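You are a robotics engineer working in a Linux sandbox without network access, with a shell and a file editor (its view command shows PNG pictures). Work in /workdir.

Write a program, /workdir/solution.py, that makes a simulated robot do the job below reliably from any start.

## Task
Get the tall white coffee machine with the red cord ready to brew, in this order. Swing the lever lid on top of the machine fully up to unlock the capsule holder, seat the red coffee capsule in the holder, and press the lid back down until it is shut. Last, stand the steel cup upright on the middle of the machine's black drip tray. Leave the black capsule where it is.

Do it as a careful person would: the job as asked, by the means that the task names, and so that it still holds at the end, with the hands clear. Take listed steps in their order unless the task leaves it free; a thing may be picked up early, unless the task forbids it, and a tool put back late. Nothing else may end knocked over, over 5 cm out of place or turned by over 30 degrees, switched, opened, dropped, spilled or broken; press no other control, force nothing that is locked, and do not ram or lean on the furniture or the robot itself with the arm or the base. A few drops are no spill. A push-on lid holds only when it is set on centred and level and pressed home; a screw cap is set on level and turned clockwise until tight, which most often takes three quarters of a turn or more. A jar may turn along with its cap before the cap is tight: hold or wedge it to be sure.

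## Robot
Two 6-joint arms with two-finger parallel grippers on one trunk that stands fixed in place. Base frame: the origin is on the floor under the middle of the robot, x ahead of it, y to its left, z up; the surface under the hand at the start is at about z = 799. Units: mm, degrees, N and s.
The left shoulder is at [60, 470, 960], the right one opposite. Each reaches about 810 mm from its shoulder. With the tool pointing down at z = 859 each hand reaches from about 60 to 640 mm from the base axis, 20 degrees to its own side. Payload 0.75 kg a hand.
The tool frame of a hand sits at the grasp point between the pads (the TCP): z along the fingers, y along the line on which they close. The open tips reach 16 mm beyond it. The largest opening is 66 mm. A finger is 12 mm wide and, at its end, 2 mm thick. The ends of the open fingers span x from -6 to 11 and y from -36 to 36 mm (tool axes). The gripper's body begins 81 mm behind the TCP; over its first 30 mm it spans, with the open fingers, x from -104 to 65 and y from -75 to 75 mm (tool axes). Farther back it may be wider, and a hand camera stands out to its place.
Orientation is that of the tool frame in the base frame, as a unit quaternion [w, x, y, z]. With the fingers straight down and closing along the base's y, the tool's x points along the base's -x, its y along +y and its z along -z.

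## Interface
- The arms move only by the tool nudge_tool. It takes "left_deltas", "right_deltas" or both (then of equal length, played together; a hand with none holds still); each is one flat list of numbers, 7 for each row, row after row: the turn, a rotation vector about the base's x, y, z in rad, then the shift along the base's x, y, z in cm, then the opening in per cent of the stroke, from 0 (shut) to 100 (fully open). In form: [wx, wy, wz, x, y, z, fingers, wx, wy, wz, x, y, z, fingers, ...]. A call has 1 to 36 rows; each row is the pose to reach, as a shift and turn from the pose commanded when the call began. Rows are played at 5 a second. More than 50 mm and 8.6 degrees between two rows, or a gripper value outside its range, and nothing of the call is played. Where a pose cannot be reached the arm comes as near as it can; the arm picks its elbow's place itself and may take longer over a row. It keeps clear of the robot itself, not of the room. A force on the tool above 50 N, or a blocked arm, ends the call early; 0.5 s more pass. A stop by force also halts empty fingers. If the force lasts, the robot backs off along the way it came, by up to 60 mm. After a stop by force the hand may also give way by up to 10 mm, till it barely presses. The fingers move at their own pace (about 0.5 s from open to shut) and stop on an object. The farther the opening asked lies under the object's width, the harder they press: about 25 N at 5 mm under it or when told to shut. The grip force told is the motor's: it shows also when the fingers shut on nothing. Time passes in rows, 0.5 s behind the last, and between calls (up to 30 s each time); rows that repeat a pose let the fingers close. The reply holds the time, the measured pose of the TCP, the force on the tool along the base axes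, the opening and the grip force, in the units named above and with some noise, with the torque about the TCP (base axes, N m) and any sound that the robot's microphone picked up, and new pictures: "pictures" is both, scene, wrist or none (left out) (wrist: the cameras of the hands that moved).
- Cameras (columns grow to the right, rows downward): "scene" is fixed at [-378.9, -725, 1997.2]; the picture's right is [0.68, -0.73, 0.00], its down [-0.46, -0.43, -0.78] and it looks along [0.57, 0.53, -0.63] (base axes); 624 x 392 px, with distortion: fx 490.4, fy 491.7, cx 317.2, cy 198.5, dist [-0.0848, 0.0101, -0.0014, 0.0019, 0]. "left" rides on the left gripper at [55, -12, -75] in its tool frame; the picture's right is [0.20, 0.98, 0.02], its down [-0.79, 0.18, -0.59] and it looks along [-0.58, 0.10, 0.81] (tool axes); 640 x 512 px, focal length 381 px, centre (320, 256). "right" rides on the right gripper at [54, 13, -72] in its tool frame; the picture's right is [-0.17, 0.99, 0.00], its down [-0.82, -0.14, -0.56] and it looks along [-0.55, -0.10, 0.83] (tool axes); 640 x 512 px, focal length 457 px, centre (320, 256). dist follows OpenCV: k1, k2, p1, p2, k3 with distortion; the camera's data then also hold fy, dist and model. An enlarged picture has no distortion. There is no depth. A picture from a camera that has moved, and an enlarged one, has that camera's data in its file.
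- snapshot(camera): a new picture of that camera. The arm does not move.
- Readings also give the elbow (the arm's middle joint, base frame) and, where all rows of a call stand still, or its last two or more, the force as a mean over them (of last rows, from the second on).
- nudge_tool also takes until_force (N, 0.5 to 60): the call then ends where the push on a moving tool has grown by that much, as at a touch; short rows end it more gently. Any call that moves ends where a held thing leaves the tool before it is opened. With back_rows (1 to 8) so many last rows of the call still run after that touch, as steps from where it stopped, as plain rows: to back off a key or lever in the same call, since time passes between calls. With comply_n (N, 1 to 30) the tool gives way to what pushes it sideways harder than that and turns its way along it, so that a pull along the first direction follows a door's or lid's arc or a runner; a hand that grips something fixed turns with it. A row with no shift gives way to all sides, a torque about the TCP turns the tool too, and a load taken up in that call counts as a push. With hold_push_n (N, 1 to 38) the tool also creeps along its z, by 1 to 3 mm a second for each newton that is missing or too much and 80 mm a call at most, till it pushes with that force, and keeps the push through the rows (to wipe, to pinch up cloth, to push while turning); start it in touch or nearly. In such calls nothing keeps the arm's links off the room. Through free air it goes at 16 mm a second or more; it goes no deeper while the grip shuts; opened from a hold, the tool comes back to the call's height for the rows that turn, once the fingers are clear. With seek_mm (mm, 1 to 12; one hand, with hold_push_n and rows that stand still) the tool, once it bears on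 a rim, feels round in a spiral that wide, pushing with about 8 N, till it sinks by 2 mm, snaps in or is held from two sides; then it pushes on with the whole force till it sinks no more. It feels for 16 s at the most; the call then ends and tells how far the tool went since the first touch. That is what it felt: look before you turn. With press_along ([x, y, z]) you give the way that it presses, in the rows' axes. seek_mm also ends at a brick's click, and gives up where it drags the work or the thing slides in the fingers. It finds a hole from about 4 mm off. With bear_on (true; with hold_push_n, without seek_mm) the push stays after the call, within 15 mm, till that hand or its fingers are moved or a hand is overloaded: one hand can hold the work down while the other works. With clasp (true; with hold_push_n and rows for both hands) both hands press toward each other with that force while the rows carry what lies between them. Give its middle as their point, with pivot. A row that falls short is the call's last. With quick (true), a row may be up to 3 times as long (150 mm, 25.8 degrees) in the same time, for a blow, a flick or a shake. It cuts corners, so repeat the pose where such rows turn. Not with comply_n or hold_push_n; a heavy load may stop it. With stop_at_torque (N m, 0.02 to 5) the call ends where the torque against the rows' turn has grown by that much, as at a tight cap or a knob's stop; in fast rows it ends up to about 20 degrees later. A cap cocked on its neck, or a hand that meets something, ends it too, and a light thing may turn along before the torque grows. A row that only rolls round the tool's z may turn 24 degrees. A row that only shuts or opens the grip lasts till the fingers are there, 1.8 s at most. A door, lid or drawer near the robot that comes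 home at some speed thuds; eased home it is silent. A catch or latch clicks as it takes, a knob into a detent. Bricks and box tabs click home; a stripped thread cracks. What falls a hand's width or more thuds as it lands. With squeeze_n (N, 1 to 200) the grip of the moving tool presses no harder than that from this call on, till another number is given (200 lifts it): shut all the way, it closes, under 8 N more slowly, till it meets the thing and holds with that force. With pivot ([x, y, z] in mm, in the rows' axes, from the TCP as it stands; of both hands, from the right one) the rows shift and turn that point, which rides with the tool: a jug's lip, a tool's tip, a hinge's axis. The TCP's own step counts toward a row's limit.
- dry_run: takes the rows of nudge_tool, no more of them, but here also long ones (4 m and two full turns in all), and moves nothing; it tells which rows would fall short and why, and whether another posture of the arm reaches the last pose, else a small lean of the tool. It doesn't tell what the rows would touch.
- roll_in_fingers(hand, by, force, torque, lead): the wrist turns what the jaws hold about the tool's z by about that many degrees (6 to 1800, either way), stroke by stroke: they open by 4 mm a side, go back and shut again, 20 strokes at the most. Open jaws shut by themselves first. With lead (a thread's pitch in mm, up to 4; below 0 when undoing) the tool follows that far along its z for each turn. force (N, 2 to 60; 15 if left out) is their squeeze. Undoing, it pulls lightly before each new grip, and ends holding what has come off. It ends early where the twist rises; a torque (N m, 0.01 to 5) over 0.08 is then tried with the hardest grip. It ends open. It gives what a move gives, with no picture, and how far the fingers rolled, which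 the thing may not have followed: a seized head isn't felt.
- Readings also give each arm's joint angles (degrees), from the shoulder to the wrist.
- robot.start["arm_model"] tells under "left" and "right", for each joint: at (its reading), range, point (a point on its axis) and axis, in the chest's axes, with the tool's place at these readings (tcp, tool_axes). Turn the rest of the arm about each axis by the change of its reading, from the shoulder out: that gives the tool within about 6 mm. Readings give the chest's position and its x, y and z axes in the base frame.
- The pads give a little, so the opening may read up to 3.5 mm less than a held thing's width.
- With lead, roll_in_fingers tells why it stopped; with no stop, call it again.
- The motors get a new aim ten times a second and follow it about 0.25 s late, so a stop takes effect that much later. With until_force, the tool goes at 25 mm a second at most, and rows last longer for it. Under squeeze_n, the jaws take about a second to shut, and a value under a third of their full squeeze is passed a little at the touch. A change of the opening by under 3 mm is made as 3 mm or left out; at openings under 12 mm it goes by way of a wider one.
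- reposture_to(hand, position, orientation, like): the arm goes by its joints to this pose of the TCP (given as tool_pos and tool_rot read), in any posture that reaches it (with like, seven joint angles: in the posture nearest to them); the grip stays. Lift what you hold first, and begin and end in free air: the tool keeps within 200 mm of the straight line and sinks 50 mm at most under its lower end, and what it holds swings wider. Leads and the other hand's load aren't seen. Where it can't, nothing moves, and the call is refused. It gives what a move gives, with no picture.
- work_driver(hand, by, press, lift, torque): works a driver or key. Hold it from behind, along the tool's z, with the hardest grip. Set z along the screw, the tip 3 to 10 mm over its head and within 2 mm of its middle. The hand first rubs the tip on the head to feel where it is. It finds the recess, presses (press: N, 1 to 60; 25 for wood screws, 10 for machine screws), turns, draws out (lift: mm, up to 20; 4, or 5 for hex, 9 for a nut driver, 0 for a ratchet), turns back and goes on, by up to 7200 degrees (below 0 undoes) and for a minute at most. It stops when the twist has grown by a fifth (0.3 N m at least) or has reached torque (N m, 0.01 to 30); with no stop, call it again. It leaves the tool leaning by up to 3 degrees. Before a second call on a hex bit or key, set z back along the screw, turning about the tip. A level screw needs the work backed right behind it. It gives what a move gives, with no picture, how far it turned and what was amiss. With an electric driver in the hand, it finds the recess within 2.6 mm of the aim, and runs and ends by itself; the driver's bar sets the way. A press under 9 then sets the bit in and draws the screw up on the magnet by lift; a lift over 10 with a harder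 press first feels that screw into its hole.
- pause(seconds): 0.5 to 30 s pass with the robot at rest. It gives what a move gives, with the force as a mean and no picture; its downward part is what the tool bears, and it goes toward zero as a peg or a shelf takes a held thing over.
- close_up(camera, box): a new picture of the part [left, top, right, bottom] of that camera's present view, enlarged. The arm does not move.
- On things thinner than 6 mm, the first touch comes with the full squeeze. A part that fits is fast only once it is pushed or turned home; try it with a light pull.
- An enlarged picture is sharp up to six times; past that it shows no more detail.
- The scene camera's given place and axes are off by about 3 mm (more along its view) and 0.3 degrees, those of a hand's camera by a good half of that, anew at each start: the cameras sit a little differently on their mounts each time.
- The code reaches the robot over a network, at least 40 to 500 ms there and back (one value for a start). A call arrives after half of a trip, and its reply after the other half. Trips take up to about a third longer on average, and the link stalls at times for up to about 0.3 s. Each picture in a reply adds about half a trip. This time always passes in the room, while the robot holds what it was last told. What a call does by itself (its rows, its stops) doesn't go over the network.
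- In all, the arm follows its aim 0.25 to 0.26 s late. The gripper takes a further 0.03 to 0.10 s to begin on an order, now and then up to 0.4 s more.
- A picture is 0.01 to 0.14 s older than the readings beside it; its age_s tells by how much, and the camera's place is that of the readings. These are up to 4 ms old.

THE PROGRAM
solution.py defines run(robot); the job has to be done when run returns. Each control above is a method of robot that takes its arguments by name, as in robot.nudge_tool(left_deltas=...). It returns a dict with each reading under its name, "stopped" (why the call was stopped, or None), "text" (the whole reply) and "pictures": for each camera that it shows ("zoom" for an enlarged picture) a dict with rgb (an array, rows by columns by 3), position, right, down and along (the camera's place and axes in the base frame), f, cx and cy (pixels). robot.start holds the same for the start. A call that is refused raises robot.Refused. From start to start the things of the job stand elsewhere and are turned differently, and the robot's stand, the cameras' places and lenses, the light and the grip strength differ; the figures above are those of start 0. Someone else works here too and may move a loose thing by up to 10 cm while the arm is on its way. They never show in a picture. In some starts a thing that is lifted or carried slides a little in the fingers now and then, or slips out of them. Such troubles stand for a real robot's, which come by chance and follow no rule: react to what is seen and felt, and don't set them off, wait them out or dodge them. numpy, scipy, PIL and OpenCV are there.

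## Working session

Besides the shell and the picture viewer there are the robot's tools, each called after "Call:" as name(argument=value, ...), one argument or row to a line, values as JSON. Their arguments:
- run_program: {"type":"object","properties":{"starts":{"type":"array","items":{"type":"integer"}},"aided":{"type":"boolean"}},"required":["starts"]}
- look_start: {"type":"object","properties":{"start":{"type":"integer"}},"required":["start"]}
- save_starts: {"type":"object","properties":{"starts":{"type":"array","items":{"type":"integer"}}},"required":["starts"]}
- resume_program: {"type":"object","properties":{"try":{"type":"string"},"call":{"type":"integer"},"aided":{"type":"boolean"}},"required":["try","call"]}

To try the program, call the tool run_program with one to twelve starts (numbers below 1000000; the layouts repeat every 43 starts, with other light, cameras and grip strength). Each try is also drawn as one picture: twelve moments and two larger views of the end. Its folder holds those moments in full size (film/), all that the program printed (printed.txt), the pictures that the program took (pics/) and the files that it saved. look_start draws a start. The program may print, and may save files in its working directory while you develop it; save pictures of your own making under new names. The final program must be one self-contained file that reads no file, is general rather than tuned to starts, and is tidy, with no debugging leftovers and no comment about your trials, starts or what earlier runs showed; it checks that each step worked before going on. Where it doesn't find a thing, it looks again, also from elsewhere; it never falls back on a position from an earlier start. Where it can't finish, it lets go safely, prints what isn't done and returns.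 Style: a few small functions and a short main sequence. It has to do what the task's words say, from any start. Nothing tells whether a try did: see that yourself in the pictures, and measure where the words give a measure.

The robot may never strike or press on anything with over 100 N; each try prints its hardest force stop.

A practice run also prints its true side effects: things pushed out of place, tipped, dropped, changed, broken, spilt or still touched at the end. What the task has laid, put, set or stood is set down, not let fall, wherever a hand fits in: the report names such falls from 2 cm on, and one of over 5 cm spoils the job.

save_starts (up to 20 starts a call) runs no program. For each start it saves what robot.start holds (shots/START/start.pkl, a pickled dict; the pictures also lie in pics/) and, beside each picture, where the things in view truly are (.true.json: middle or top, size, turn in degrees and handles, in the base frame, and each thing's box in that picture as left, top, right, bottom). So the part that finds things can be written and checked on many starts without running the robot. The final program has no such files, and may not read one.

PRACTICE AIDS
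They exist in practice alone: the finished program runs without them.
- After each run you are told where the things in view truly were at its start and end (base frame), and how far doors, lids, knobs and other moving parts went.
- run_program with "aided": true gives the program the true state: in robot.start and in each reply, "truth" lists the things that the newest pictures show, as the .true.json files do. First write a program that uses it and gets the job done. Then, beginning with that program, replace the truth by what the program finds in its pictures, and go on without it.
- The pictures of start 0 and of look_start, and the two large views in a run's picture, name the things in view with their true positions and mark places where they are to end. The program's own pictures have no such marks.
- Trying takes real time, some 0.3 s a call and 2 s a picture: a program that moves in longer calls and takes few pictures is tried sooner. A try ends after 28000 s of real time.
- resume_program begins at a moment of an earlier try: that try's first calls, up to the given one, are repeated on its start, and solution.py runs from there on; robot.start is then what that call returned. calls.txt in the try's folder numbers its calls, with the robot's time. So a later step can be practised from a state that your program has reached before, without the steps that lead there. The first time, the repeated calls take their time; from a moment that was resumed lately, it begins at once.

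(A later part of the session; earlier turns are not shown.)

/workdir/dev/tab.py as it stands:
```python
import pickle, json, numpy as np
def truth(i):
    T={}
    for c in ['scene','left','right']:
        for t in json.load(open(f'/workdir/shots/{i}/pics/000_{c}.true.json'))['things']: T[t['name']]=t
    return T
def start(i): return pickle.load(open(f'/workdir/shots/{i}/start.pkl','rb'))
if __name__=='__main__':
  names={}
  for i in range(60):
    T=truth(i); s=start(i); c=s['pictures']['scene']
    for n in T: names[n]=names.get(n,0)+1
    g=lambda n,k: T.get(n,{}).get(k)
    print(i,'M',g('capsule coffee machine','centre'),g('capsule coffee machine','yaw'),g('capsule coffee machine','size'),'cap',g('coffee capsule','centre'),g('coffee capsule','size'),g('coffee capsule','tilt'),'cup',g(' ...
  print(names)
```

```bash
cd /workdir && cat src/5_job.py
```

```text
# ---------------------------------------------------------------- the machine and its lid

def machine_in(work, view, parts):
    """The machine's pose as these parts of it show in a picture of the right hand's camera."""
    guesses = [about(view.eye, turn(view.axes[2], roll)) @ work.machine for roll in (0, -7, 7)]
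    seen, share = best_match((fit_machine(view, guess, parts, 75, (12, 12, 12, 3, 3, 3)) for guess in guesses), 0.88)
    note('  sight', share)  #D
    keep('sight', vw(view), work.machine, len(parts))  #D
    if share < 0.76:
        work.surveyed = False
        raise Trouble('the machine does not show where it was expected')
    return seen


def sight_machine(work, view, parts):
    """Corrects the right arm's readings by the machine in its picture. Gives the camera's correction."""
    seen = machine_in(work, view, parts)
    points, _ = contour(view, seen, parts)
    doubt = np.repeat((0.5, 50 / np.linalg.norm(points.std(0))), 3)
    return work.right.correct(work.machine @ np.linalg.inv(seen), points.mean(0), doubt)


def look_from(work, target, heading, dip, span):
    """A picture of this point of the machine, taken with the open right hand."""
    work.right.opening = STROKE
    work.reach(work.right, work.machine @ work.right.vantage(target, heading, dip, span))
    return work.right.look()


def view_from(work, target, heading, dip, span, parts, *in_the_way):
    """Such a picture, after the arm's readings have been corrected by these parts in it."""
    view = look_from(work, target, heading, dip, span)
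    return view.moved(sight_machine(work, view.behind(*in_the_way), parts))


def view_front(work):
    """Looks at the machine's front. Once the arm's error is known there, this shows if the machine has shifted."""
    view = look_from(work, (-105, 0, 215), 0, 45, 300)
    if work.surveyed:
        work.place_machine(machine_in(work, view, BODY_PARTS))
    return view.moved(sight_machine(work, view, BODY_PARTS))


def view_top(work):
    """Looks at the raised lid from a little to one side. The holder gleams too much there to correct the arm by."""
    view = look_from(work, (-15, 0, 372), 24, 12, 225)
    capsule = apply(work.machine @ shift(SEAT), work.capsule.body())
    return view.moved(work.machine @ np.linalg.inv(machine_in(work, view.behind(capsule), OPEN_PARTS)))


def askew(work, point):
    """A heading for a nearly level hand at this point of the machine that keeps the wrist bent."""
    return work.right.bearing(apply(work.machine, point)) - heading_of(work.machine[:, 0]) + 23 * work.slant


def survey(work):
    """Finds the machine and the loose things, and learns the right arm's error from two postures."""
    work.park(work.left)
    first_look = work.machine is None
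    work.find_machine()
    note(tru('capsule coffee machine'))  #D
    if first_look:
        for thing in work.things:
            thing.pose = work.spot(thing)
    view_front(work)
    view_from(work, (-95, 0, 160), askew(work, TRAY), 12, 260, BODY_PARTS)
    work.surveyed = True


def lid_angle(work, view):
    """The lid's angle, told by where its copper tab shows."""
    level = np.log((view.channel(Z) + 15) / (view.channel(Y) + 15)) / 0.15

    def contrast(angle):
        points, normals = contour(view, work.lid_pose(angle), TAB_PARTS)
        pixels, across = view.pixels(points), np.multiply.outer((2, 4, 6), normals)
        steps = sample(level, pixels + across) - sample(level, pixels - across)
        return np.nan_to_num(steps).clip(-1, 1).sum() / (steps.size + 24)

    angle = max(np.arange(-4, LID_OPEN + 6, 0.5), key=contrast)
    note('lid angle', angle, contrast(angle), tru('capsule lid'))  #D
    if contrast(angle) < 0.25:
        raise Trouble("the lid's tab was not found")
    return np.clip(angle, 0, LID_OPEN)


def read_lid(work):
    """Measures the lid's angle: from the front if it is low, else from the top."""
    viewpoints = (view_front, view_top) if work.lid < 50 else (view_top, view_front)
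    try:
        work.lid = lid_angle(work, viewpoints[0](work))
    except Trouble:
        work.lid = lid_angle(work, viewpoints[1](work))
    return work.lid


def under_tab(work, angle):
    """The hand pose whose shut fingertips bear the tab from below."""
    part = np.clip(angle / LID_OPEN, 0, 1)
    heading = heading_of(work.machine[:, 0]) + (1 - part ** 2) * askew(work, HOLDER)
    return tool(apply(work.lid_pose(angle), (-106 - 16 * part, 0, 343.5)), heading, 7) @ shift(1, 0, -16)


def round_tab(work, angle):
    """The hand pose that pinches the tab's sides."""
    pinch = apply(work.lid_pose(angle), (-116, 0, 346))
    return tool(pinch, heading_of(work.machine[:, 0]), 52 - 0.42 * angle) @ shift(-4, 0, -6)


def sight_tab(work, angle, pose):
    """Brings the open hand up to this pose, and corrects its readings by the tab just ahead."""
    arm, lid = work.right, work.lid_pose(angle)
    work.reach(arm, pose @ shift(-75 * Z))
    arm.line(pose @ shift(-40 * Z))
    view, tab = arm.look(), TAB.mean(0)
    if apply(np.linalg.inv(lid), view.eye)[2] < tab[2]:
        view = view.behind(apply(lid, SKIRT))
    image = view.channel((-0.8, 0, 1)) + 180
    guess = shift(apply(align(view, image, lid, TAB_PARTS, 60), tab) - apply(lid, tab)) @ lid
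    seen, share = fit(view, image, guess, TAB_PARTS, (6, 6, 6, 0.5, 0.5, 0.5))
    if share < 0.5:
        raise Trouble("the lid's tab does not show where it was expected")
    arm.correct(lid @ np.linalg.inv(seen), apply(seen, tab), (1.5, 1.5, 1, 99, 99, 99))


def push_lid_up(work, start, end):
    arm = work.right
    sight_tab(work, start, under_tab(work, start - 7))
    arm.fingers(0)
    arm.settle(under_tab(work, start - 7), speed=40, within=3)
    work.lid = LID_OPEN
    arm.line(*[under_tab(work, angle) for angle in np.linspace(start - 6, end, 30)], speed=45, touching=True)
    arm.line(shift(8 * Z) @ under_tab(work, end) @ shift(-70 * Z))


def pull_lid_down(work, start):
    arm = work.right
    sight_tab(work, start, round_tab(work, start))
    arm.settle(round_tab(work, start), speed=40, within=2.5)
    arm.fingers(0, squeeze=15)
    if not 26 < arm.gap < 41:
        raise Trouble("the fingers missed the lid's tab")
    arm.line(*[round_tab(work, angle) for angle in np.linspace(start, 3, 30)], touching=True)
    work.lid = 3
    arm.relax()
    arm.fingers(STROKE)
    arm.line(arm.pose @ shift(-50 * Z))


def press_lid_home(work):
    """Presses on the tab, harder and harder, till the catch clicks.

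    The aim swings down on an arc, which loads the soft joints evenly and so presses straight down.
    """
    arm, touch = work.right, work.machine @ tool((-114, 0, 348), 0, 58) @ shift(-9, 0, -16)
    outward, across = turn(Z, arm.bearing(touch[:3, 3]))[:3, :2].T

    def aim(depth):
        return about(touch[:3, 3] - 400 * outward, turn(across, np.degrees(depth / 400))) @ touch

    arm.opening = 0
    work.reach(arm, aim(-45))
    for depth in range(14, 60, 4):
        arm.line(aim(depth), speed=30, touching=True)
        if 'click' in arm.heard:
            break
    arm.line(aim(-30), speed=40)


def open_lid(work):
    if read_lid(work) < LID_OPEN - 5:
        push_lid_up(work, work.lid, LID_OPEN + 3)
        if read_lid(work) < LID_OPEN - 5:
            raise Trouble('the lid is not fully up')


def shut_lid(work):
    if read_lid(work) > 12:
        pull_lid_down(work, work.lid)
        read_lid(work)
    if LID_SHUT < work.lid <= 12:
        press_lid_home(work)
        read_lid(work)
    if work.lid > LID_SHUT:
        raise Trouble('the lid is not shut')


# ---------------------------------------------------------------- fetching things

FAR_HOVER, NEAR_HOVER = shift(30, 0, -130), shift(6, 0, -50)


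def best_grip(work, thing, place, arm, pitches):
    """The grip on a thing at this place that is easiest to reach, after its merit (over 0 will do)."""
    options = []
    for pitch, veer in product(pitches, (0, 15, -15, 30, -30, 45, -45, 60, -60, 80, -80)):
        for grip in thing.grips(pitch):
            grip = turn(Z, arm.bearing(place) + veer) @ grip
            poses = [shift(place) @ grip @ hover for hover in (np.eye(4), shift(-25 * Z), NEAR_HOVER, FAR_HOVER)]
            ease = min(arm.ease(pose) for pose in poses + [shift(25 * Z) @ poses[0]])
            room = min(work.hand_room(arm, pose, thing.opening, thing) for pose in poses) if ease > -9 else 0
            awkward = abs(veer - 7 * work.slant) + abs(pitch - pitches[0])
            options.append((min(ease + 2, room - 4, 12) - awkward / 25, grip))
    return max(options, key=lambda option: option[0])


def inspect(work, arm, thing):
    """Measures a thing on the counter with the hand's camera. Gives how far off it was thought to be."""
    view = arm.look()
    keep('inspect', thing.name, vw(view), thing.pose, thing.radius, work.machine)  #D
    seen = thing.measure(view, thing.pose, 4)
    if seen is None:
        seen = work.glimpse(thing, view, 4)
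    note('inspect', thing.name, thing.pose[:3, 3], seen is not None and (seen[:3, 3].round(1), round(tilt_of(seen), 1)), tru(thing.name))  #D
    if seen is None or tilt_of(seen) > 12 or abs(seen[2, 3] - work.machine[2, 3] - thing.height) > 30:
        thing.pose = None
        raise Trouble(f'the {thing.name} does not stand where it was expected')
    level = shift(seen[:2, 3], work.machine[2, 3] + thing.height) @ turn(np.degrees(np.cross(seen[:3, 2], Z)))
    levelling = arm.correct(level @ shift(-seen[:3, 3]), seen[:3, 3], (999, 999, thing.height_doubt, 1.5, 1.5, 99))
    before, thing.pose = thing.pose, shift((levelling @ seen)[:3, 3])
    spare = work.glimpse(work.spare, view.moved(levelling), 0.5)
    if spare is not None:
        work.spare.pose = spare
        note('spare', spare[:3, 3])  #D
    return distance(before, thing.pose)


def check_hold(arm):
    """Makes sure that the held thing is still in the fingers."""
    thing = arm.held
    if not thing.held_gaps[0] < arm.gap < thing.held_gaps[1]:
        arm.held, thing.pose = None, None
        raise Trouble(f'the {thing.name} is not in the fingers')


def look_at_load(arm):
    """Notes how the held thing sits in the fingers by now, if they don't hide it. Gives the picture."""
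    thing, view = arm.held, arm.look()
    keep('hold', thing.name, arm.side, vw(view), arm.pose, arm.held_at, arm.gap, thing.radius)  #D
    check_hold(arm)
    seen = thing.measure(view, arm.pose @ arm.held_at, 6) if thing.shows_in_hand else None
    note('hold', arm.gap, arm.held_at[:3, 3], seen is not None and ((np.linalg.inv(arm.pose) @ seen)[:3, 3].round(1), np.degrees(np.cross(arm.held_at[:3, 2], (np.linalg.inv(arm.pose) @ seen)[:3, 2])).round(1)), tru(thing.name))  #D
    if seen is not None and distance(seen, arm.pose @ arm.held_at) < 20:
        arm.held_at = np.linalg.inv(arm.pose) @ seen
    return view.behind(apply(arm.pose @ arm.held_at, thing.body()))


def pick_up(work, arm, thing, pitches):
    arm.opening = thing.opening
    for _ in range(4):
        merit, grip = best_grip(work, thing, thing.pose[:3, 3], arm, pitches)
        note('PICK', arm.side, thing.name, merit, heading_of(grip[:, 2]) - arm.bearing(thing.pose[:3, 3]), tilt_of(grip) - 90)  #D
        work.reach(arm, thing.pose @ grip @ FAR_HOVER)
        if inspect(work, arm, thing) < 25:
            arm.settle(thing.pose @ grip @ NEAR_HOVER, speed=90, within=4)
            if inspect(work, arm, thing) < 12:
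                break
    else:
        raise Trouble(f'the {thing.name} does not keep its place')
    arm.line(thing.pose @ grip @ shift(-30 * Z))
    arm.settle(thing.pose @ grip, speed=40, within=2)
    arm.fingers(0, thing.squeeze)
    arm.held, arm.held_at = thing, np.linalg.inv(arm.pose) @ thing.pose
    arm.line(shift(18 * Z) @ arm.pose, speed=40)
    look_at_load(arm)


def let_go(arm):
    """Opens the fingers round a thing that stands, from higher up if they are hemmed in, and draws them clear."""
    thing = arm.held
    note('release', tru(thing.name))  #D
    arm.fingers(thing.opening)
    for _ in range(2):
        if arm.gap < thing.opening - 8:
            arm.fingers(0, thing.squeeze)
            arm.line(shift(5 * Z) @ arm.pose)
            arm.fingers(thing.opening)
    arm.held, thing.pose = None, shift((arm.pose @ arm.held_at)[:3, 3])
    arm.line(shift(11 * Z) @ arm.pose, shift(15 * Z) @ arm.pose @ shift(-55 * Z), speed=40)
    note('released', tru(thing.name))  #D


def put_down(work, arm, place, heading):
    """Stands the held thing on the counter, with its top at about this place."""
    work.reach(arm, arm.carrying(place + 30 * Z, heading))
    look_at_load(arm)
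    arm.lower(arm.carrying(place, heading), 10)
    let_go(arm)


def handover_spot(work, arm):
    """A bare spot to which this hand can bring its load for the right hand, and its heading there."""
    thing, options = arm.held, []
    veer = heading_of(arm.pose[:, 1]) - 90 - arm.bearing(arm.pose[:3, 3])
    for along, across in product(range(-190, 0, 30), range(190, 640, 30)):
        place = np.append(apply(work.machine, (along, across, 0))[:2], thing.pose[2, 3])
        free = work.room(apply(shift(place), thing.body()), thing)
        spans = [np.linalg.norm(place - a.shoulder) for a in (arm, work.right)]
        options.append((min(free, 90) - max(abs(span - 560) for span in spans) / 3, place))
    judged = []
    for appeal, place in sorted(options, key=lambda option: -option[0])[:12]:
        poses = {heading: arm.carrying(place + 5 * Z, heading)
                 for heading in arm.bearing(place) + np.array([veer, 0, 30, -30])}
        merits = {heading: min(arm.ease(pose), work.hand_room(arm, pose, thing.opening, thing) - 4, 10)
                  for heading, pose in poses.items()}
        heading = max(merits, key=merits.get)
        merit = min(merits[heading], best_grip(work, thing, place, work.right, thing.pitches[-1:])[0])
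        judged.append((merit + appeal / 15, place, heading))
    note('handover', *max(judged, key=lambda option: option[0]))  #D
    return max(judged, key=lambda option: option[0])[1:]


def sightings(work, thing):
    """Looks for a thing again and again: in the scene, with the arms out of the way, and from each hand."""
    yield work.spot(thing)
    places = [apply(work.machine, (-130, across, 30)) for across in (550, 300, 750, 50)]
    for place in places:
        work.uncover(place)
        yield work.spot(thing)
    for arm, place in product(work.arms, places):
        view = work.look_out(arm, arm.bearing(place))
        keep('out', thing.name, vw(view), work.machine)  #D
        work.park(arm)
        yield work.glimpse(thing, view, 3)


def find(work, thing):
    seen = next((pose for pose in sightings(work, thing) if pose is not None), None)
    if seen is None:
        raise Trouble(f'the {thing.name} was not found')
    note('found', seen[:3, 3], tru(thing.name))  #D
    thing.pose = shift(seen[:2, 3], work.machine[2, 3] + thing.height)


def best_arm(work, thing):
    """The arm that can grip a thing best, and the merit of its grip."""
    merits = [(arm, best_grip(work, thing, thing.pose[:3, 3], arm, thing.pitches)[0]) for arm in work.arms]
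    return max(merits, key=lambda pair: pair[1])


def ferry(work, thing):
    """Moves a thing to a bare spot that suits the right hand."""
    arm, _ = best_arm(work, thing)
    if arm is work.left:
        work.park(work.right)
    pick_up(work, arm, thing, thing.pitches)
    put_down(work, arm, *handover_spot(work, arm))
    work.park(work.left)


def fetch(work, thing):
    """Gets a thing into the right hand. Where that hand can't grip it well, it is first moved or given room."""
    if thing.pose is None:
        find(work, thing)
    beside_cup = thing is not work.cup and work.cup.pose is not None and distance(thing.pose, work.cup.pose) < 160
    if beside_cup and best_arm(work, thing)[1] < 0:
        ferry(work, work.cup)
    direct, _ = best_grip(work, thing, thing.pose[:3, 3], work.right, thing.pitches[-1:])
    if direct < min(4, best_arm(work, thing)[1] - 1):
        ferry(work, thing)
    pick_up(work, work.right, thing, thing.pitches[-1:])


def carry_to_machine(work, pose):
    """Carries the right hand's load low over the counter to the machine's front, and only there up to pose."""
    arm = work.right
    place = apply(work.machine, (-205, 140, arm.held.height + 28))
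    stops = [arm.carrying(place, arm.bearing(place) + work.slant * veer) for veer in (20, 30, 40, 50)]
    stop, ease = best_match(((stop, arm.ease(stop)) for stop in stops), 4)
    note('VIA', ease, arm.solve(stop))  #D
    if ease > 0 and work.hand_room(arm, stop, arm.gap, arm.held, arm.load) > 15:
        work.reach(arm, stop)
        arm.line(shift((pose - stop)[2, 3] * Z) @ stop, pose, speed=110)
    else:
        work.reach(arm, pose)


# ---------------------------------------------------------------- the capsule and the cup

def capsule_in_holder(work):
    """Whether the red capsule stands upright on the holder's floor."""
    capsule, seat = work.capsule, work.machine @ shift(SEAT)
    view = view_from(work, SEAT, 0, 35, 180, OPEN_PARTS, apply(seat, capsule.body()))
    view = view.behind(apply(work.machine, slab(HOLDER + (-26, 0, 6), (4, 29, 7))))
    keep('seated', vw(view), seat)  #D
    seen = capsule.measure(view, seat, 5)
    note('seated', seen is not None and ((np.linalg.inv(seat) @ seen)[:3, 3].round(1), round(tilt_of(seen))), tru(capsule.name), tru('capsule holder'))  #D
    return seen is not None and distance(seen, seat) < 17 and seen[2, 3] < seat[2, 3] + 5 and tilt_of(seen) < 10


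def seat_capsule(work):
    arm, capsule, heading = work.right, work.capsule, heading_of(work.machine[:, 0])
    if capsule.pose is None and capsule_in_holder(work):
        return
    fetch(work, capsule)
    carry_to_machine(work, arm.carrying(apply(work.machine, SEAT + (-65, -45, 55)), heading))
    sight_machine(work, look_at_load(arm), OPEN_PARTS)
    seated = arm.carrying(apply(work.machine, SEAT + 3.5 * X), heading)
    arm.settle(shift(24 * Z) @ seated)
    note('above', tru(capsule.name), tru('capsule holder'))  #D
    fingertips = apply(np.linalg.inv(work.machine) @ seated, FINGER)[:, 2].min()
    arm.line(shift(np.clip(HOLDER_RIM - 1 - fingertips, 0, 8) * Z) @ seated, speed=20)
    note('SEAT', tru(capsule.name), tru('capsule holder'))  #D
    let_go(arm)
    capsule.pose = None
    if not capsule_in_holder(work):
        raise Trouble('the capsule does not sit in the holder')


def cup_on_tray(work):
    """How far the cup's foot stands off the tray's middle; None if the cup is not upright on the tray."""
    cup, middle = work.cup, apply(work.machine, TRAY)
    guess = shift(middle + cup.height * Z - 15 * work.machine[:3, 0])
    view = view_from(work, (-95, 0, 165), 0, 36, 250, BODY_PARTS, apply(guess, cup.body() * (1.4, 1.4, 1)))
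    keep('tray', vw(view), guess, cup.radius, work.machine)  #D
    seen = cup.measure(view, guess, 2)
    if seen is None or tilt_of(seen) > 8 or abs(seen[2, 3] - guess[2, 3]) > 15:
        return None
    note('cup on tray', apply(np.linalg.inv(work.machine), seen[:3, 3]) - TRAY, tilt_of(seen), tru(cup.name), tru('coffee machine drip tray'))  #D
    return (seen[:3, 3] - middle) * (1, 1, 0)


def bring_cup(work, way_in):
    """Stands the cup on the tray's front, leaning it back if the hand would not clear the machine's head."""
    arm, cup = work.right, work.cup
    fetch(work, cup)
    cup.height = np.clip(cup.pose[2, 3] - work.machine[2, 3], 72, 90)
    upright = arm.carrying(apply(way_in, (-37, 0, cup.height)), heading_of(way_in[:, 0]))
    for lean in range(13):
        placed = about(apply(way_in, -60 * X), turn(way_in[:3, 1], -lean)) @ upright
        if work.hand_room(arm, placed, cup.opening, cup) > 7:
            break
    carry_to_machine(work, shift(30 * Z - 60 * way_in[:3, 0]) @ placed)
    check_hold(arm)
    look_at_load(arm)  #D
    arm.line(shift(24 * Z) @ placed)
    arm.lower(placed, 12)
    note('STAND', lean, tru(cup.name), tru('coffee machine drip tray'))  #D
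    let_go(arm)
    cup.pose = None


def slide_cup(work, way_in, start, end):
    """Pushes the cup along the tray, low down, between the two fingertips."""
    arm = work.right
    arm.opening = 36
    contact = 20 * Z - np.sqrt((work.cup.radius - 1) ** 2 - (arm.opening / 2) ** 2) * X
    push = way_in @ tool(contact, 0, 30) @ shift(-16 * Z)
    work.reach(arm, shift(start) @ push @ shift(-45 * Z))
    arm.line(shift(start - 12 * way_in[:3, 0]) @ push)
    arm.line(shift(start) @ push, shift(end) @ push, speed=20)
    arm.line(shift(end) @ push @ shift(-70 * Z))


def stand_cup(work):
    """The machine's head leaves the hand no room over the tray's middle, so the cup is slid the last bit."""
    way_in = work.machine @ shift(TRAY) @ turn(Z, askew(work, TRAY))
    off = cup_on_tray(work) if work.cup.pose is None else None
    if off is None:
        bring_cup(work, way_in)
        off = cup_on_tray(work)
    aim, bias = off, np.zeros(3)
    for short in (13, 0, 0, 0):
        if off is None or np.linalg.norm(off) < 5 or off @ way_in[:3, 0] > -2:
            break
        aim, bias = off * min(short / np.linalg.norm(off), 1), bias + np.clip(off - aim, -8, 8)
        slide_cup(work, way_in, off - bias, aim - bias)
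        off = cup_on_tray(work)
    if off is None or np.linalg.norm(off) > 15:
        raise Trouble('the cup does not stand on the middle of the tray')
```

```bash
cd /workdir && cat src/6_main.py build.sh dev/hooks.py dev/keepend.py dev/cuponly.py lg dev/ed.py
```

```text
# ---------------------------------------------------------------- the job

STEPS = [('swing the lid up', open_lid), ('seat the red capsule', seat_capsule),
         ('press the lid shut', shut_lid), ('stand the cup on the tray', stand_cup)]


def free_hand(work, arm):
    """Stands down what the hand still holds, lets go, backs off and parks it."""
    if arm.held:
        check_hold(arm)
        arm.line(shift(20 * Z) @ arm.pose @ shift(-20 * Z))
        put_down(work, arm, *handover_spot(work, arm))
    if arm.gap > arm.opening + 3:
        arm.fingers(STROKE)
    if work.hand_room(arm, arm.pose, arm.gap) < 15:
        arm.line(arm.pose @ shift(-50 * Z))
    work.park(arm)


def free_hands(work):
    for arm, _ in product((work.left, work.right), range(3)):
        with suppress(Trouble, work.robot.Refused):
            free_hand(work, arm)


def attempt(work, name, step, tries=6):
    """Does a step, looking afresh after each mishap. Tells whether it worked."""
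    for _ in range(tries):
        try:
            if not work.surveyed:
                survey(work)
            step(work)
            note('DONE', name)  #D
            return True
        except (Trouble, work.robot.Refused) as trouble:
            print(f'Trying to {name}: {trouble}')
            note('TROUBLE', trouble)  #D
            free_hands(work)
    return False


def run(robot):
    work, to_do = Workplace(robot), list(STEPS)
    while to_do and attempt(work, *to_do[0]):
        to_do.pop(0)
    free_hands(work)
    print('Not done: ' + ', '.join(name for name, _ in to_do) if to_do else 'The machine is ready to brew.')
#!/bin/bash
# build.sh [final | extra files]
cd /workdir
if [ "$1" = final ]; then cat src/[1-9]_*.py | grep -v '#D$' > solution.py; else cat src/[1-9]_*.py "$@" dev/hooks.py > solution.py; fi
python3 -m py_compile solution.py && rm -rf __pycache__


# ======== development hooks
import pickle, time, re, traceback
np.set_printoptions(suppress=True, linewidth=250)
DEV = dict(n=0, t=0, truth={}, ov=0, calls=[])
def note(*a):
    s = ' '.join(str(np.round(x, 2 if abs(x) < 1 else 1)) if isinstance(x, float) else str(np.round(x, 1)) if isinstance(x, np.ndarray) else str(x) for x in a)
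    s = re.sub(r'(?<=\S) +', ' ', s).replace('[ ', '[').replace('. ', ' ').replace('.]', ']')
    open('log.txt', 'a').write(f"{DEV['n']} {s}\n")
def tru(name):
    return ' | '.join(' '.join(f'{k[0]}={t[k]}'.replace('.0', '').replace(',', '') for k in ('centre', 'top', 'tilt', 'now', 'at') if k in t) for t in DEV['truth'].get(name.replace('red ', 'coffee '), []))
def keep(tag, *a): DEV.setdefault('keep', []).append((DEV['n'], tag, pickle.loads(pickle.dumps(a))))
def vw(v): return dict(rgb=v.raw, eye=v.eye, axes=v.axes, focal=v.focal, centre=v.centre, dist=v.dist, hidden=np.packbits(v.hidden))
class Spy:
    def __init__(s, robot):
        s._r = robot; s.start = robot.start; s.Refused = robot.Refused; s._t(robot.start)
    def _t(s, r):
        T = r.get('truth') or []
        for t in T: DEV['truth'][t['name']] = [{**u, 'at': DEV['n']} for u in T if u['name'] == t['name']]
        if T: DEV.setdefault('all', {})[DEV['n']] = T
    def __getattr__(s, name):
        f = getattr(s._r, name)
        def g(**k):
            r = f(**k); DEV['n'] += 1; s._t(r); DEV['t'] = r.get('time_s', DEV['t'])
            extra = {a: b for a, b in r.items() if not re.match(r'(left|right)(_| joints)|chest|time_s|text|truth|pictures|stops so far|[\d.]+ times', a) and b}
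            if extra: note('  !!', name, extra)
            if 'time_s' in r: DEV['calls'].append((name, k, {a: b for a, b in r.items() if a not in ('pictures', 'truth', 'text')}))
            return r
        return g
_fit = fit
def fit(view, image, pose, parts, spread, reaches=(12, 8, 5, 3)):
    out, share = _fit(view, image, pose, parts, spread, reaches)
    if len(parts) < 4 or reaches == ():
        im = np.ascontiguousarray((view.rgb * np.where(view.hidden, 1, 1)[..., None] + view.hidden[..., None] * np.array([0, 0, 50])).clip(0, 255).astype('u1'))
        for u in view.pixels(contour(view, out, parts)[0]): cv2.circle(im, (int(u[0] + .5), int(u[1] + .5)), 1, (0, 255, 0), -1)
        cv2.putText(im, '%d %.2f' % (DEV['n'], share), (5, 40), 0, .8, (255, 255, 0), 2); DEV['ov'] += 1
        cv2.imwrite('ov_%03d_%03d.jpg' % (DEV['n'], DEV['ov']), im[..., ::-1])
    return out, share
_run = run
def run(robot):
    try: _run(Spy(robot))
    except Exception as e: note('CRASH', traceback.format_exc()); print('CRASH', repr(e))
    finally:
        note('END t', DEV['t']); pickle.dump(DEV['calls'], open('calls.pkl', 'wb')); pickle.dump((DEV.get('all'), DEV.get('keep')), open('truth.pkl', 'wb'))
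attempt.__defaults__=(4,)
attempt.__defaults__=(2,)
STEPS[:3]=[]
_run0=run
def run(robot):
    for c in ('left','right','scene'):
        if c not in robot.start['pictures']: robot.start['pictures'][c]=robot.snapshot(camera=c)['pictures'][c]
    _run0(robot)
#!/bin/bash
# lg START [from-regex] [-m]: newest log of a start
d=$(ls -d /workdir/runs/*_start$1 | tail -1); echo == $d
if [ "$3" = -m ]; then sed -n "/${2:-.}/,\$p" $d/log.txt; else sed -n "/${2:-.}/,\$p" $d/log.txt | grep -v -e ' mv ' -e travel -e fingers\ [0-9] ; fi
def sub(f,a,b,n=1):
    f='/workdir/'+f if '/' in f else __import__('glob').glob(f'/workdir/src/{f}_*.py')[0]
    s=open(f).read(); assert s.count(a)>=1,(f,a); open(f,'w').write(s.replace(a,b,n))
def cut(f,a,b,new):
    """replace from a (incl.) up to b (excl.; None = end)"""
    f='/workdir/'+f if '/' in f else __import__('glob').glob(f'/workdir/src/{f}_*.py')[0]
    s=open(f).read(); i=s.index(a); j=len(s) if b is None else s.index(b,i); open(f,'w').write(s[:i]+new+s[j:])
```

```bash
cd /workdir && cat src/3_vision.py
```

```text
# ---------------------------------------------------------------- fitting shapes to pictures

class View:
    """One picture, its camera, and the parts of it that are known to be hidden."""

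    def __init__(self, picture):
        self.rgb = cv2.GaussianBlur(np.asarray(picture['rgb'], np.float32), (0, 0), 0.8)
        self.raw = cv2.imencode('.png', np.asarray(picture['rgb'], np.uint8))[1]  #D
        self.eye = np.array(picture['position'], float)
        self.axes = np.array([picture['right'], picture['down'], picture['along']])
        self.focal = np.array([picture['f'], picture.get('fy', picture['f'])])
        self.centre = np.array([picture['cx'], picture['cy']]) - 0.5
        self.dist = np.array(picture.get('dist', np.zeros(5)), float)
        self.hidden = np.zeros(self.rgb.shape[:2], bool)

    def moved(self, motion):
        """The same picture, with the camera's place corrected by this motion."""
        view = copy(self)
        view.eye, view.axes = apply(motion, self.eye), self.axes @ motion[:3, :3].T
        return view

    def behind(self, *solids):
        """The same picture, without what these convex solids cover."""
        view, hidden = copy(self), self.hidden.astype(np.uint8)
        for solid in solids:
            hull = cv2.convexHull(self.pixels(solid).astype(np.int32))
            cv2.fillConvexPoly(hidden, hull, 1)
            cv2.polylines(hidden, [hull], True, 1, 24)
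        view.hidden = hidden > 0
        return view

    def depth(self, points):
        return (np.asarray(points) - self.eye) @ self.axes[2]

    def pixels(self, points):
        local = (np.asarray(points) - self.eye) @ self.axes.T
        x, y = (local[..., k] / np.maximum(local[..., 2], 5) for k in (0, 1))
        k1, k2, p1, p2, k3 = self.dist
        r = np.minimum(x * x + y * y, 3)
        gain = 1 + r * (k1 + r * (k2 + r * k3)) + 2 * p1 * y + 2 * p2 * x
        return np.stack([x * gain + p2 * r, y * gain + p1 * r], -1) * self.focal + self.centre

    def ray(self, pixel):
        """The step in space for each mm of depth, through this pixel."""
        flat = ((np.asarray(pixel) - self.centre) / self.focal).reshape(1, 1, 2)
        return np.append(cv2.undistortPoints(flat, np.eye(3), self.dist), 1) @ self.axes

    def channel(self, weights):
        return np.where(self.hidden, np.nan, self.rgb @ np.float32(weights))

    def grey(self):
        return self.channel((0, 0.4, 0.6))


def sample(image, pixels):
    return map_coordinates(image, [pixels[..., 1], pixels[..., 0]], order=1, cval=np.nan)


def covered(view, solid, points):
    """Which points fall, in the picture, on this convex solid."""
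    hull = cv2.convexHull(view.pixels(solid).astype(np.float32))
    return np.array([cv2.pointPolygonTest(hull, tuple(p), True) > -1 for p in view.pixels(points)], bool)


def outline(view, solid, spacing):
    """Points on a convex solid's silhouette, with their outward normals in the picture."""
    pixels = view.pixels(solid)
    first = cv2.convexHull(pixels.astype(np.float32), returnPoints=False)[:, 0]
    second = np.roll(first, -1)
    sides = pixels[second] - pixels[first]
    lengths = np.linalg.norm(sides, axis=1) + 1e-9
    ends = np.cumsum(lengths)
    stations = np.linspace(0, ends[-1], int(np.clip(ends[-1] / spacing, 18, 160)), endpoint=False)
    k = np.searchsorted(ends, stations, side='right')
    left = ((ends[k] - stations) / lengths[k])[:, None]
    return solid[first[k]] * left + solid[second[k]] * (1 - left), sides[k, ::-1] * (1, -1) / lengths[k, None]


def contour(view, pose, parts):
    """The visible outline points of all parts, with normals that point from dark to bright."""
    points, normals = [np.zeros((0, 3))], [np.zeros((0, 2))]
    for corners, sign, facing in parts:
        solid = apply(pose, corners)
        sight = view.eye - solid.mean(0)
        if facing is not None and sight @ pose[:3, :3] @ facing < 0.25 * np.linalg.norm(sight):
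            continue
        on, out = outline(view, solid, 4 if sign > 0 else 12)
        seen = sample(view.hidden.astype(np.float32), view.pixels(on)) == 0
        if parts is CAPSULE_PARTS:
            seen &= ~covered(view, apply(pose, next(c for c, _, _ in parts if c is not corners)), on)
        elif facing is Z:
            seen &= ~covered(view, apply(pose, HEAD), on)
        points.append(on[seen])
        normals.append(sign * out[seen])
    return np.concatenate(points), np.concatenate(normals)


def find_edges(image, pixels, normals, reach):
    """How far along each normal the picture turns brighter; NaN where it doesn't."""
    steps = np.arange(-reach - 1, reach + 1.01, 0.25)
    profile = sample(image, pixels[:, None] + steps[:, None] * normals[:, None])
    slope = np.nan_to_num(profile[:, 6:] - profile[:, :-6]) / 1.5
    peak = (slope[:, 1:-1] >= slope[:, 2:]) & (slope[:, 1:-1] >= slope[:, :-2]) & (slope[:, 1:-1] > 3)
    merit = peak * slope[:, 1:-1] * np.exp(-0.5 * (steps[4:-4] / reach) ** 2)
    return np.where(peak.any(1), steps[4:-4][merit.argmax(1)], np.nan)


def adjust(view, pose, points, misfit, spread, tolerance):
    """Moves pose, by about spread (3 shifts, 3 turns) at most, till the points' misfit is least."""
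    def motion(x):
        return shift(x[:3] * spread[:3]) @ about(points.mean(0), turn(x[3:] * spread[3:]))

    def residuals(x):
        miss = misfit(view.pixels(apply(motion(x), points))).ravel() / tolerance
        return np.r_[np.sign(miss) * np.sqrt(np.log1p(miss ** 2)), x]

    return motion(least_squares(residuals, np.zeros(6), ftol=1e-4).x) @ pose


def fit(view, image, pose, parts, spread, reaches=(12, 8, 5, 3)):
    """Draws the parts' outlines onto the picture's edges. Gives the pose and the share that match."""
    for reach in reaches + (None,):
        points, normals = contour(view, pose, parts)
        pixels = view.pixels(points)
        offsets = find_edges(image, pixels, normals, reach or 6)
        found = np.isfinite(offsets)
        if found.sum() < 16:
            return pose, 0.0
        if reach is None:
            return pose, np.mean(np.abs(offsets) < 2)
        edges, across = (pixels + offsets[:, None] * normals)[found], normals[found]
        pose = adjust(view, pose, points[found], lambda p: ((p - edges) * across).sum(1), spread, reach / 4)


def align(view, image, pose, parts, span):
    """A first match for fit: slides the outlines up to span pixels over the picture."""
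    points, normals = contour(view, pose, parts)
    if len(points) < 16:
        return pose
    level = np.log(cv2.GaussianBlur(image, (0, 0), 2) + 25)
    slides = np.array(list(product(np.arange(-span, span + 1, 3), repeat=2)))[:, None]
    pixels = view.pixels(points)
    matches = []
    for roll, scale in product((-4, 0, 4), (0.95, 1, 1.05)):
        placed = scale * (pixels - pixels.mean(0)) @ turn(Z, roll)[:2, :2] + pixels.mean(0)
        some, step = placed[::2] + slides, 4 * normals[::2]
        contrast = np.nan_to_num(sample(level, some + step) - sample(level, some - step), nan=0.2)
        merit = np.clip(contrast, -1, 0.6).mean(1)
        matches.append((merit.max(), placed + slides[merit.argmax()]))
    goal = max(matches, key=lambda match: match[0])[1]
    swing = np.cross(view.ray(pixels.mean(0)), view.ray(goal.mean(0))) / np.sum(view.ray(goal.mean(0)) ** 2)
    motion = about(view.eye, turn(np.degrees(swing)))
    return adjust(view, motion @ pose, apply(motion, points), lambda p: p - goal, (8, 8, 8, 3, 3, 3), 20)


def best_match(matches, enough):
    """The best of these (candidate, merit) pairs; the search ends at the first that is good enough."""
    best = (None, -np.inf)
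    for match in matches:
        best = max(best, match, key=lambda m: m[1])
        if best[1] > enough:
            break
    return best


def peaks(places, scores, apart, count):
    """Indices of the best places that lie apart from each other."""
    scores, best = np.nan_to_num(scores, nan=-np.inf), []
    for _ in range(min(count, len(places))):
        best.append(scores.argmax())
        scores[np.linalg.norm(places - places[best[-1]], axis=1) < apart] = -np.inf
    return best


# ---------------------------------------------------------------- recognising things

def machine_likeness(view, white, places, heading):
    """For each place, how well a dark tray and side panels on a white body show there."""
    def shade(points):
        pixels = view.pixels(places[:, None] + apply(turn(Z, heading), points))
        return np.nan_to_num(sample(white, pixels), nan=0.4)

    def contrast(bright, dark):
        return np.quantile(shade(bright), 0.35, axis=1) - np.quantile(shade(dark), 0.65, axis=1)

    merit = contrast(slab(TRAY - 6 * Z, (69, 72, 0), 44, steps=3), ring(48, 0, 10) + TRAY)
    merit += 0.5 * contrast(ring(30, 352, 6) - 45 * X, [TAB.mean(0)])
    for side in (-1, 1):
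        panel = np.array([-13.5, 61 * side, 257])
        around = panel + [(-45, 0, -15), (-45, 0, 15), (-65, 0, 0), (42, 0, -15), (42, 0, 15)]
        sight = view.eye - places - 257 * Z
        facing = sight @ turn(Z, heading)[:3, 1] * side / np.linalg.norm(sight, axis=1)
        merit += np.clip(facing, 0, 0.6) * contrast(around, panel + ring(18, 0, 5)[:, [0, 2, 1]])
    return merit


def machine_candidates(view):
    """Rough poses at which the machine may stand on the counter, facing the robot; best first."""
    white = (view.rgb / np.percentile(view.rgb, 97, axis=(0, 1))).min(2).clip(0, 0.9)

    def search(xs, ys, headings, count):
        places = np.array(list(product(xs, ys, [800.0])))
        merit = np.array([machine_likeness(view, white, places, heading) for heading in headings])
        return [(places[k], headings[merit[:, k].argmax()], merit[:, k].max())
                for k in peaks(places, merit.max(0), 60, count)]

    near = np.arange(-24, 25, 3)
    found = [search(place[0] + near, place[1] + near, heading + near[3:-3], 1)[0] for place, heading, _ in
             search(np.arange(250, 900, 12), np.arange(-1150, 300, 12), np.arange(-72, 49, 12), 6)]
    return [shift(place) @ turn(Z, heading) for place, heading, _ in sorted(found, key=lambda f: -f[2])]


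def fit_machine(view, guess, parts, span, spread):
    """The machine's pose near the guess, and the share of its outlines that match the picture."""
    image = view.grey()
    pose, _ = fit(view, image, align(view, image, guess, parts, span), parts, spread, (12, 12, 8, 5))
    pose, _ = fit(view, image, pose, parts + STRIPES, spread, (3, 3))
    return fit(view, image, pose, parts, spread, ())


def counter_grid(machine, height):
    """Points at this height over the stretch of counter that lies before the robot."""
    grid = apply(machine, list(product(np.arange(-380, 130, 4), np.arange(-300, 1000, 4), [height])))
    return grid[grid[:, 0] > 150]


def dark_discs(view, places, inner, outer, count, contrast):
    """The places at which a dark disc stands out most from a brighter ring around it."""
    level = np.log(view.channel((0.8, 0.2, 0)) + 15)
    inside = sample(level, view.pixels(places[:, None] + np.r_[ring(inner, 0, 10), ring(inner / 2, 0, 3)]))
    around = sample(level, view.pixels(places[:, None] + ring(outer, 0, 16)))
    merit = np.quantile(around, 0.2, axis=1) - np.quantile(inside, 0.7, axis=1)
    return [places[k] for k in peaks(places, merit, outer, count) if merit[k] > contrast]


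def red_spots(view, places, count):
    """The places that are much redder than a ring around them."""
    redness = np.log((view.rgb[..., 0] + 8) / (view.rgb[..., 1] + 8))
    inside = sample(redness, view.pixels(places[:, None] + ring(10, 0, 8)))
    around = sample(redness, view.pixels(places[:, None] + ring(45, 0, 12)))
    merit = np.median(inside, axis=1) - np.quantile(around, 0.8, axis=1)
    return [places[k] for k in peaks(places, merit, 50, count) if merit[k] > 0.15]


def patches(mask):
    """Middle and area of each patch in the mask."""
    borders, _ = cv2.findContours(mask.astype(np.uint8), cv2.RETR_EXTERNAL, cv2.CHAIN_APPROX_SIMPLE)
    moments = [cv2.moments(cv2.convexHull(border)) for border in borders]
    return [(np.array([m['m10'], m['m01']]) / m['m00'], m['m00']) for m in moments if m['m00'] > 6]
```

```bash
cd /workdir && ./lg 363 | cut -c1-200 | grep -v correct | head -70; ./lg 362 STAND | cut -c1-200 | grep -v correct | head -30
```

```text
== /workdir/runs/034_start363
4 scene machine [585.1 -337.2 805.6] 4.8 0.89
4   machine [583.9 -337 804.2] 4.8
4 
6 spot red capsule [398.5 204.7 831.2] stretch% 98.3
8 spot steel cup [324.4 253.7 884.2] stretch% 102.5
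10 spot black capsule [532.6 83.6 831.2] stretch% 98.6
13   sight 1.0
16   sight 0.99
19   sight 0.99
19   machine [582.3 -337.4 805.3] 4.5
19   sight 0.99
19 lid angle 0.5 0.84629136 
30   sight 0.95
30 lid angle 102.5 0.5029662 
30 DONE swing the lid up
31 PICK left steel cup 11.7 -15.0 65.0
34 inspect steel cup [324.4 253.7 884.2] (array([314.4, 265.8, 896.2]), np.float64(0.5)) 
34 spare [521.7 82.3 830.5]
37 inspect steel cup [315.6 266.7 893.6] False 
37 TROUBLE the steel cup does not stand where it was expected
38 PICK left red capsule 11.1 0.0 72.0
41 inspect red capsule [398.5 204.7 831.2] False 
41 TROUBLE the red capsule does not stand where it was expected
45   sight 0.98
45 seated False 
81 found [407 202.4 824.5] 
81 PICK left red capsule 11.7 0.0 72.0
84 inspect red capsule [407 202.4 832.3] False 
84 TROUBLE the red capsule does not stand where it was expected
88   sight 0.98
88 seated False 
116 found [408.7 204.8 826.3] 
116 PICK left red capsule 11.7 0.0 72.0
119 inspect red capsule [408.7 204.8 832.3] False 
119 TROUBLE the red capsule does not stand where it was expected
120 END t 181.6
== /workdir/runs/035_start362sed: can't read /workdir/runs/035_start362/log.txt: No such file or directory
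```

```bash
cd /workdir && grep -v -e ' mv ' -e travel -e 'fingers [0-9]' -e correct -e ' sight' runs/034_start362/log.txt | cut -c1-160 | sed -n '/DONE press/,$p'; cat dev/off.py; ls runs | tail -5
```

```text
113 DONE press the lid shut
114 PICK left steel cup 11.7 0.0 65.0
117 inspect steel cup [441.7 287 878.2] (array([452.2, 296.1, 876.1]), np.float64(0.5)) 
120 inspect steel cup [451.7 295.8 876.2] (array([451.6, 296.9, 876.9]), np.float64(0.7)) 
126 hold 3.5 [6.9 -28.2 -6.1] False 
126 handover 14.9 [430.5 8.3 877 ] -57.1
129 hold 2.9 [6.9 -28.2 -6.1] False 
134 PUT 4.9 [-2.2 -0.9 1.4 2.7]
134 release 
136 released 
137 PICK right steel cup 11.7 -15.0 45.0
140 inspect steel cup [432.3 8.4 881.7] (array([441.2, -8 , 872.6]), np.float64(1.6)) 
140 spare [611.7 141.4 813.7]
143 inspect steel cup [440.8 -7.9 872.7] (array([441.3, -7.7, 872.5]), np.float64(1.2)) 
149 hold 4.6 [6.9 -27 -10.7] False 
149 VIA 10.4 [51.8 17.6 112.2 -70.2 24.4 85.5]
153 hold 4.6 [6.9 -27 -10.7] False 
161 PUT 2.3 [-0.9 -0.4 0 0.1 0.8 3.2]
161 STAND 9 
161 release 
163 released 
167 cup on tray [-5.4 7 76.1] 0.77 
175 cup on tray [-0.9 -23.9 75.9] 0.64 
175 TROUBLE the cup does not stand on the middle of the tray
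179 cup on tray [-1.5 -23.5 76.3] 0.16 
179 TROUBLE the cup does not stand on the middle of the tray
183 cup on tray [-0.8 -23.8 75.7] 0.59 
183 TROUBLE the cup does not stand on the middle of the tray
187 cup on tray [-1.3 -23.7 76.1] 0.67 
187 TROUBLE the cup does not stand on the middle of the tray
188 END t 352.1
"""offline environment: loads src as one namespace, fake robot from shots"""
import sys, glob; sys.path.insert(0,'/workdir/dev')
from tab import truth, start
import numpy as np
np.set_printoptions(suppress=True, linewidth=200, precision=1)
exec(''.join(open(f).read() for f in sorted(glob.glob('/workdir/src/[1-9]_*.py'))))
def note(*a): pass
class Fake:
    class Refused(Exception): pass
    def __init__(s,i): s.start=start(i)
def tmachine(i):
    T=truth(i); m=T['capsule coffee machine']
    return shift(*m['centre'][:2], m['foot_top_z'][0]) @ turn(Z, m['yaw']+90)
def place(i):
    w=Workplace(Fake(i)); w.machine=tmachine(i); T=truth(i)
    if 'coffee capsule' in T: c=T['coffee capsule']; w.capsule.pose=shift(*c['centre'][:2], c['foot_top_z'][1]-1)
    if 'steel cup' in T:
        c=T['steel cup']; w.cup.pose=shift(*c['centre'][:2], c['foot_top_z'][1]); w.cup.radius=c['size'][1]/2+1; w.cup.height=c['size'][2]
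    return w
034_start364
034_start365
034_start366
034_start367
035_start362
```

```bash
cd /workdir && for d in runs/028_* runs/032_* runs/034_*; do echo -n "${d#runs/} "; grep -h -e 'cup on tray' -e STAND $d/log.txt | sed -E 's/^[0-9]+ //; s/cup on tray (\[[^]]*\]).*/\1/; s/(STAND [0-9]+).*/\1/' | tr '\n' ' '; echo; done
```

```text
028_start14 STAND 9 [-31.6 1.9 83.3] [-17.3 4.8 84.1] [0.1 -1.4 83 ] 
028_start28 STAND 8 [-12.2 6.5 86.8] [-8.5 6.7 85.6] [-3.3 6.3 85.8] [1.3 1.2 85.4] 
028_start30 STAND 9 [-26.3 10.2 83.5] [-14.7 8.1 82.4] [-1.9 0.3 82.5] 
028_start31 STAND 8 [-23.2 -2.6 79.1] [-14.5 -5.2 76 ] [-2 -0.4 75.5] 
028_start32 STAND 8 [-29.5 8.5 90.5] [-18.7 7.3 86.6] [-0.1 0.3 86.3] 
028_start35 STAND 8 [-35.7 -2.3 85.2] [-12 0.7 84.5] [-2.5 2.8 84.2] 
028_start36 STAND 9 [-11.1 10.3 83.4] [-8.4 10 82.9] [-3.4 9.8 82.5] [2.1 7.3 82.4] 
028_start39 STAND 8 [-22 -1.3 77 ] [-15.9 -3.2 76.6] [-1.6 0.4 76 ] 
028_start40 STAND 9 [-32 7.3 82 ] [-17.1 8.6 81.8] [-0.6 0.4 80.8] 
032_start301 STAND 8 [-29.5 4.4 80.1] [-21.9 5.2 79.6] [-0.9 3.2 78.4] 
032_start302 STAND 10 [-36.7 3.4 78.4] [-24.3 6.4 77.5] [-4.9 1.7 76.8] [0.5 -0.9 77.1] 
032_start303 STAND 9 [-25.8 13.1 85.8] [-9.7 10.5 85 ] [1.2 3.9 84.5] 
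032_start304 STAND 9 [-24.9 0.2 78.6] [-7.4 1.1 78.3] [-0.2 -1.7 78.3] 
032_start305 STAND 10 [-23.3 9 75.5] [-17.2 9.1 75.4] [-1.4 -0 74.3] 
032_start306 STAND 9 [-26.5 4.3 79.3] [-16 4.4 78.7] [-0.9 0.9 78.1] 
032_start307 STAND 9 [-43 1.4 78.3] [-16.6 4.5 77.8] [-1.1 -0.2 76.5] 
032_start308 STAND 9 [-26.8 -0.5 84 ] [-15.9 1.6 80.7] [0.5 2 80.7] 
032_start309 STAND 9 [-30.8 6.7 77.1] [-11.2 4.7 76.4] [0.2 0.6 75.6] 
032_start310 STAND 9 [-31.4 -0.5 77.9] [-23.7 1.5 78.4] [-1.9 5.5 76.6] [2.1 1 76 ] 
032_start311 STAND 7 [-28 -5.6 81.4] [-13.4 -3.9 80.2] [1 0.6 80 ] 
032_start312 STAND 9 [-9.7 1.6 83.2] [-10.1 1.8 83.8] [-2.9 5.1 84.3] [2.2 -0.1 83.3] 
034_start356 STAND 9 [-12.6 10 83.1] [-8.5 11.3 83 ] [-1.8 1.3 83 ] 
034_start357 STAND 8 [-24.8 -5.6 79.8] [-13.9 -8.4 79.4] [0.2 0.6 78.9] 
034_start358 STAND 9 [-23.9 10.3 86 ] [-14.6 9.6 85.4] [0 1.7 85.4] 
034_start359 STAND 9 [-22.3 11.7 84.9] [-12.6 11.2 85.2] [-2.1 1 84.9] 
034_start360 STAND 8 [-26.9 7.3 86.5] [-17.9 10.6 86.8] [-0.5 1.4 85.8] 
034_start361 STAND 9 [-27.4 9.4 79.1] [-20.5 11.8 79.1] [1.1 0.5 78 ] 
034_start362 STAND 9 [-5.4 7 76.1] [-0.9 -23.9 75.9] [-1.5 -23.5 76.3] [-0.8 -23.8 75.7] [-1.3 -23.7 76.1] 
034_start363 
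034_start364 STAND 8 [-22.5 -6.1 75.9] [-18.8 -4.3 75.7] [-3.4 -2.5 76 ] 
034_start365 STAND 8 [-11.4 -0.6 83.2] [-9.7 -0.9 81.7] [-3.5 -2.3 81.7] 
034_start366 STAND 9 [-21 -9.2 78.6] [-12 -11.1 78.7] [-1 -0.8 77.7] 
034_start367 STAND 9 [-26.3 10.4 82.6] [-25.6 10.7 82.4] [-7.3 2.9 81.5] [0.3 0.6 81.3] 
```

```bash
cd /workdir && for s in 28 36 35 30; do grep -v -e ' mv ' -e travel -e 'fingers [0-9]' -e correct -e ' sight' runs/028_start$s/log.txt | sed -n '/PICK right steel/,$p' | grep -e hold -e STAND -e release -e PUT| cut -c1-200; echo; done; ls runs/028_start36 runs/028_start36/pics | head -80 | tr '\n' ' '
```

```text
144 hold 4.7 [6.5 -29.8 -11.5] False c=[415 -2 871] t=7 a=144
148 hold 4.7 [6.5 -29.8 -11.5] False c=[437 -242 950] t=15 a=148
157 PUT 1.4 [0.3 -0.6 -0.3 -0.3 0.4 2.3 4.6]
157 STAND 8 c=[497 -236 922] t=16 a=157 t=[523 -240 873] a=157
157 release c=[497 -236 922] t=16 a=157
159 released c=[508 -234 916] t=0 a=159

147 hold 4.7 [7.4 -29.7 -10.4] False c=[407 8 862] t=4 a=147
151 hold 4.3 [7.4 -29.7 -10.4] False c=[437 -309 941] t=15 a=151
159 PUT 3.9 [-0.8 -1.5 -1.2 -0.1 2.2 4.3]
159 STAND 9 c=[499 -314 914] t=16 a=159 t=[523 -326 868] a=159
159 release c=[499 -314 914] t=16 a=159
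161 released c=[511 -315 909] t=0 a=161

149 hold 8.3 [2.4 -27.8 -11 ] False c=[376 -17 867] t=1 a=149
153 hold 8.0 [2.4 -27.8 -11 ] False c=[393 -278 949] t=9 a=153
162 PUT 1.5 [-1.6 -2 -0.6 -0.2 -0.6 1.9 4.3]
162 STAND 8 c=[456 -277 920] t=9 a=162 t=[492 -281 874] a=162
162 release c=[456 -277 920] t=9 a=162
164 released c=[456 -284 916] t=0 a=164

153 hold 9.0 [5.9 -32.1 -10.9] False c=[444 12 856] t=1 a=153
157 hold 8.5 [5.9 -32.1 -10.9] False c=[483 -305 935] t=13 a=157
166 PUT 1.6 [-0.8 -0.6 0.1 -0.4 0.3 2.6 5 ]
166 STAND 9 c=[545 -311 908] t=13 a=166 t=[575 -319 862] a=166
166 release c=[545 -311 908] t=13 a=166
168 released c=[548 -311 903] t=0 a=168

runs/028_start36: calls.pkl calls.txt film film.png log.txt ov_004_001.jpg ov_004_002.jpg ov_004_003.jpg ov_006_004.jpg ov_008_005.jpg ov_009_006.jpg ov_011_007.jpg ov_011_008.jpg ov_011_009.jpg ov_011_010.jpg ov_011_011.jpg ov_011_012.jpg ov_012_013.jpg ov_012_014.jpg ov_012_015.jpg ov_012_016.jpg ov_012_017.jpg ov_012_018.jpg ov_013_019.jpg ov_013_020.jpg ov_013_021.jpg ov_013_022.jpg ov_013_023.jpg ov_013_024.jpg ov_016_025.jpg ov_019_026.jpg ov_022_027.jpg ov_022_028.jpg ov_026_029.jpg ov_033_030.jpg ov_037_031.jpg ov_037_032.jpg ov_037_033.jpg ov_040_034.jpg ov_040_035.jpg ov_046_036.jpg ov_049_037.jpg ov_062_038.jpg ov_062_039.jpg ov_062_040.jpg ov_065_041.jpg ov_065_042.jpg ov_065_043.jpg ov_071_044.jpg ov_071_045.jpg ov_076_046.jpg ov_076_047.jpg ov_076_048.jpg ov_083_049.jpg ov_083_050.jpg ov_086_051.jpg ov_090_052.jpg ov_099_053.jpg ov_099_054.jpg ov_109_055.jpg ov_109_056.jpg ov_113_057.jpg ov_116_058.jpg ov_138_059.jpg ov_138_060.jpg ov_138_061.jpg ov_141_062.jpg ov_141_063.jpg ov_141_064.jpg ov_141_065.jpg ov_141_066.jpg ov_141_067.jpg ov_141_068.jpg ov_141_069.jpg ov_141_070.jpg ov_141_071.jpg ov_141_072.jpg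 ov_141_073.jpg ov_141_074.jpg 
```

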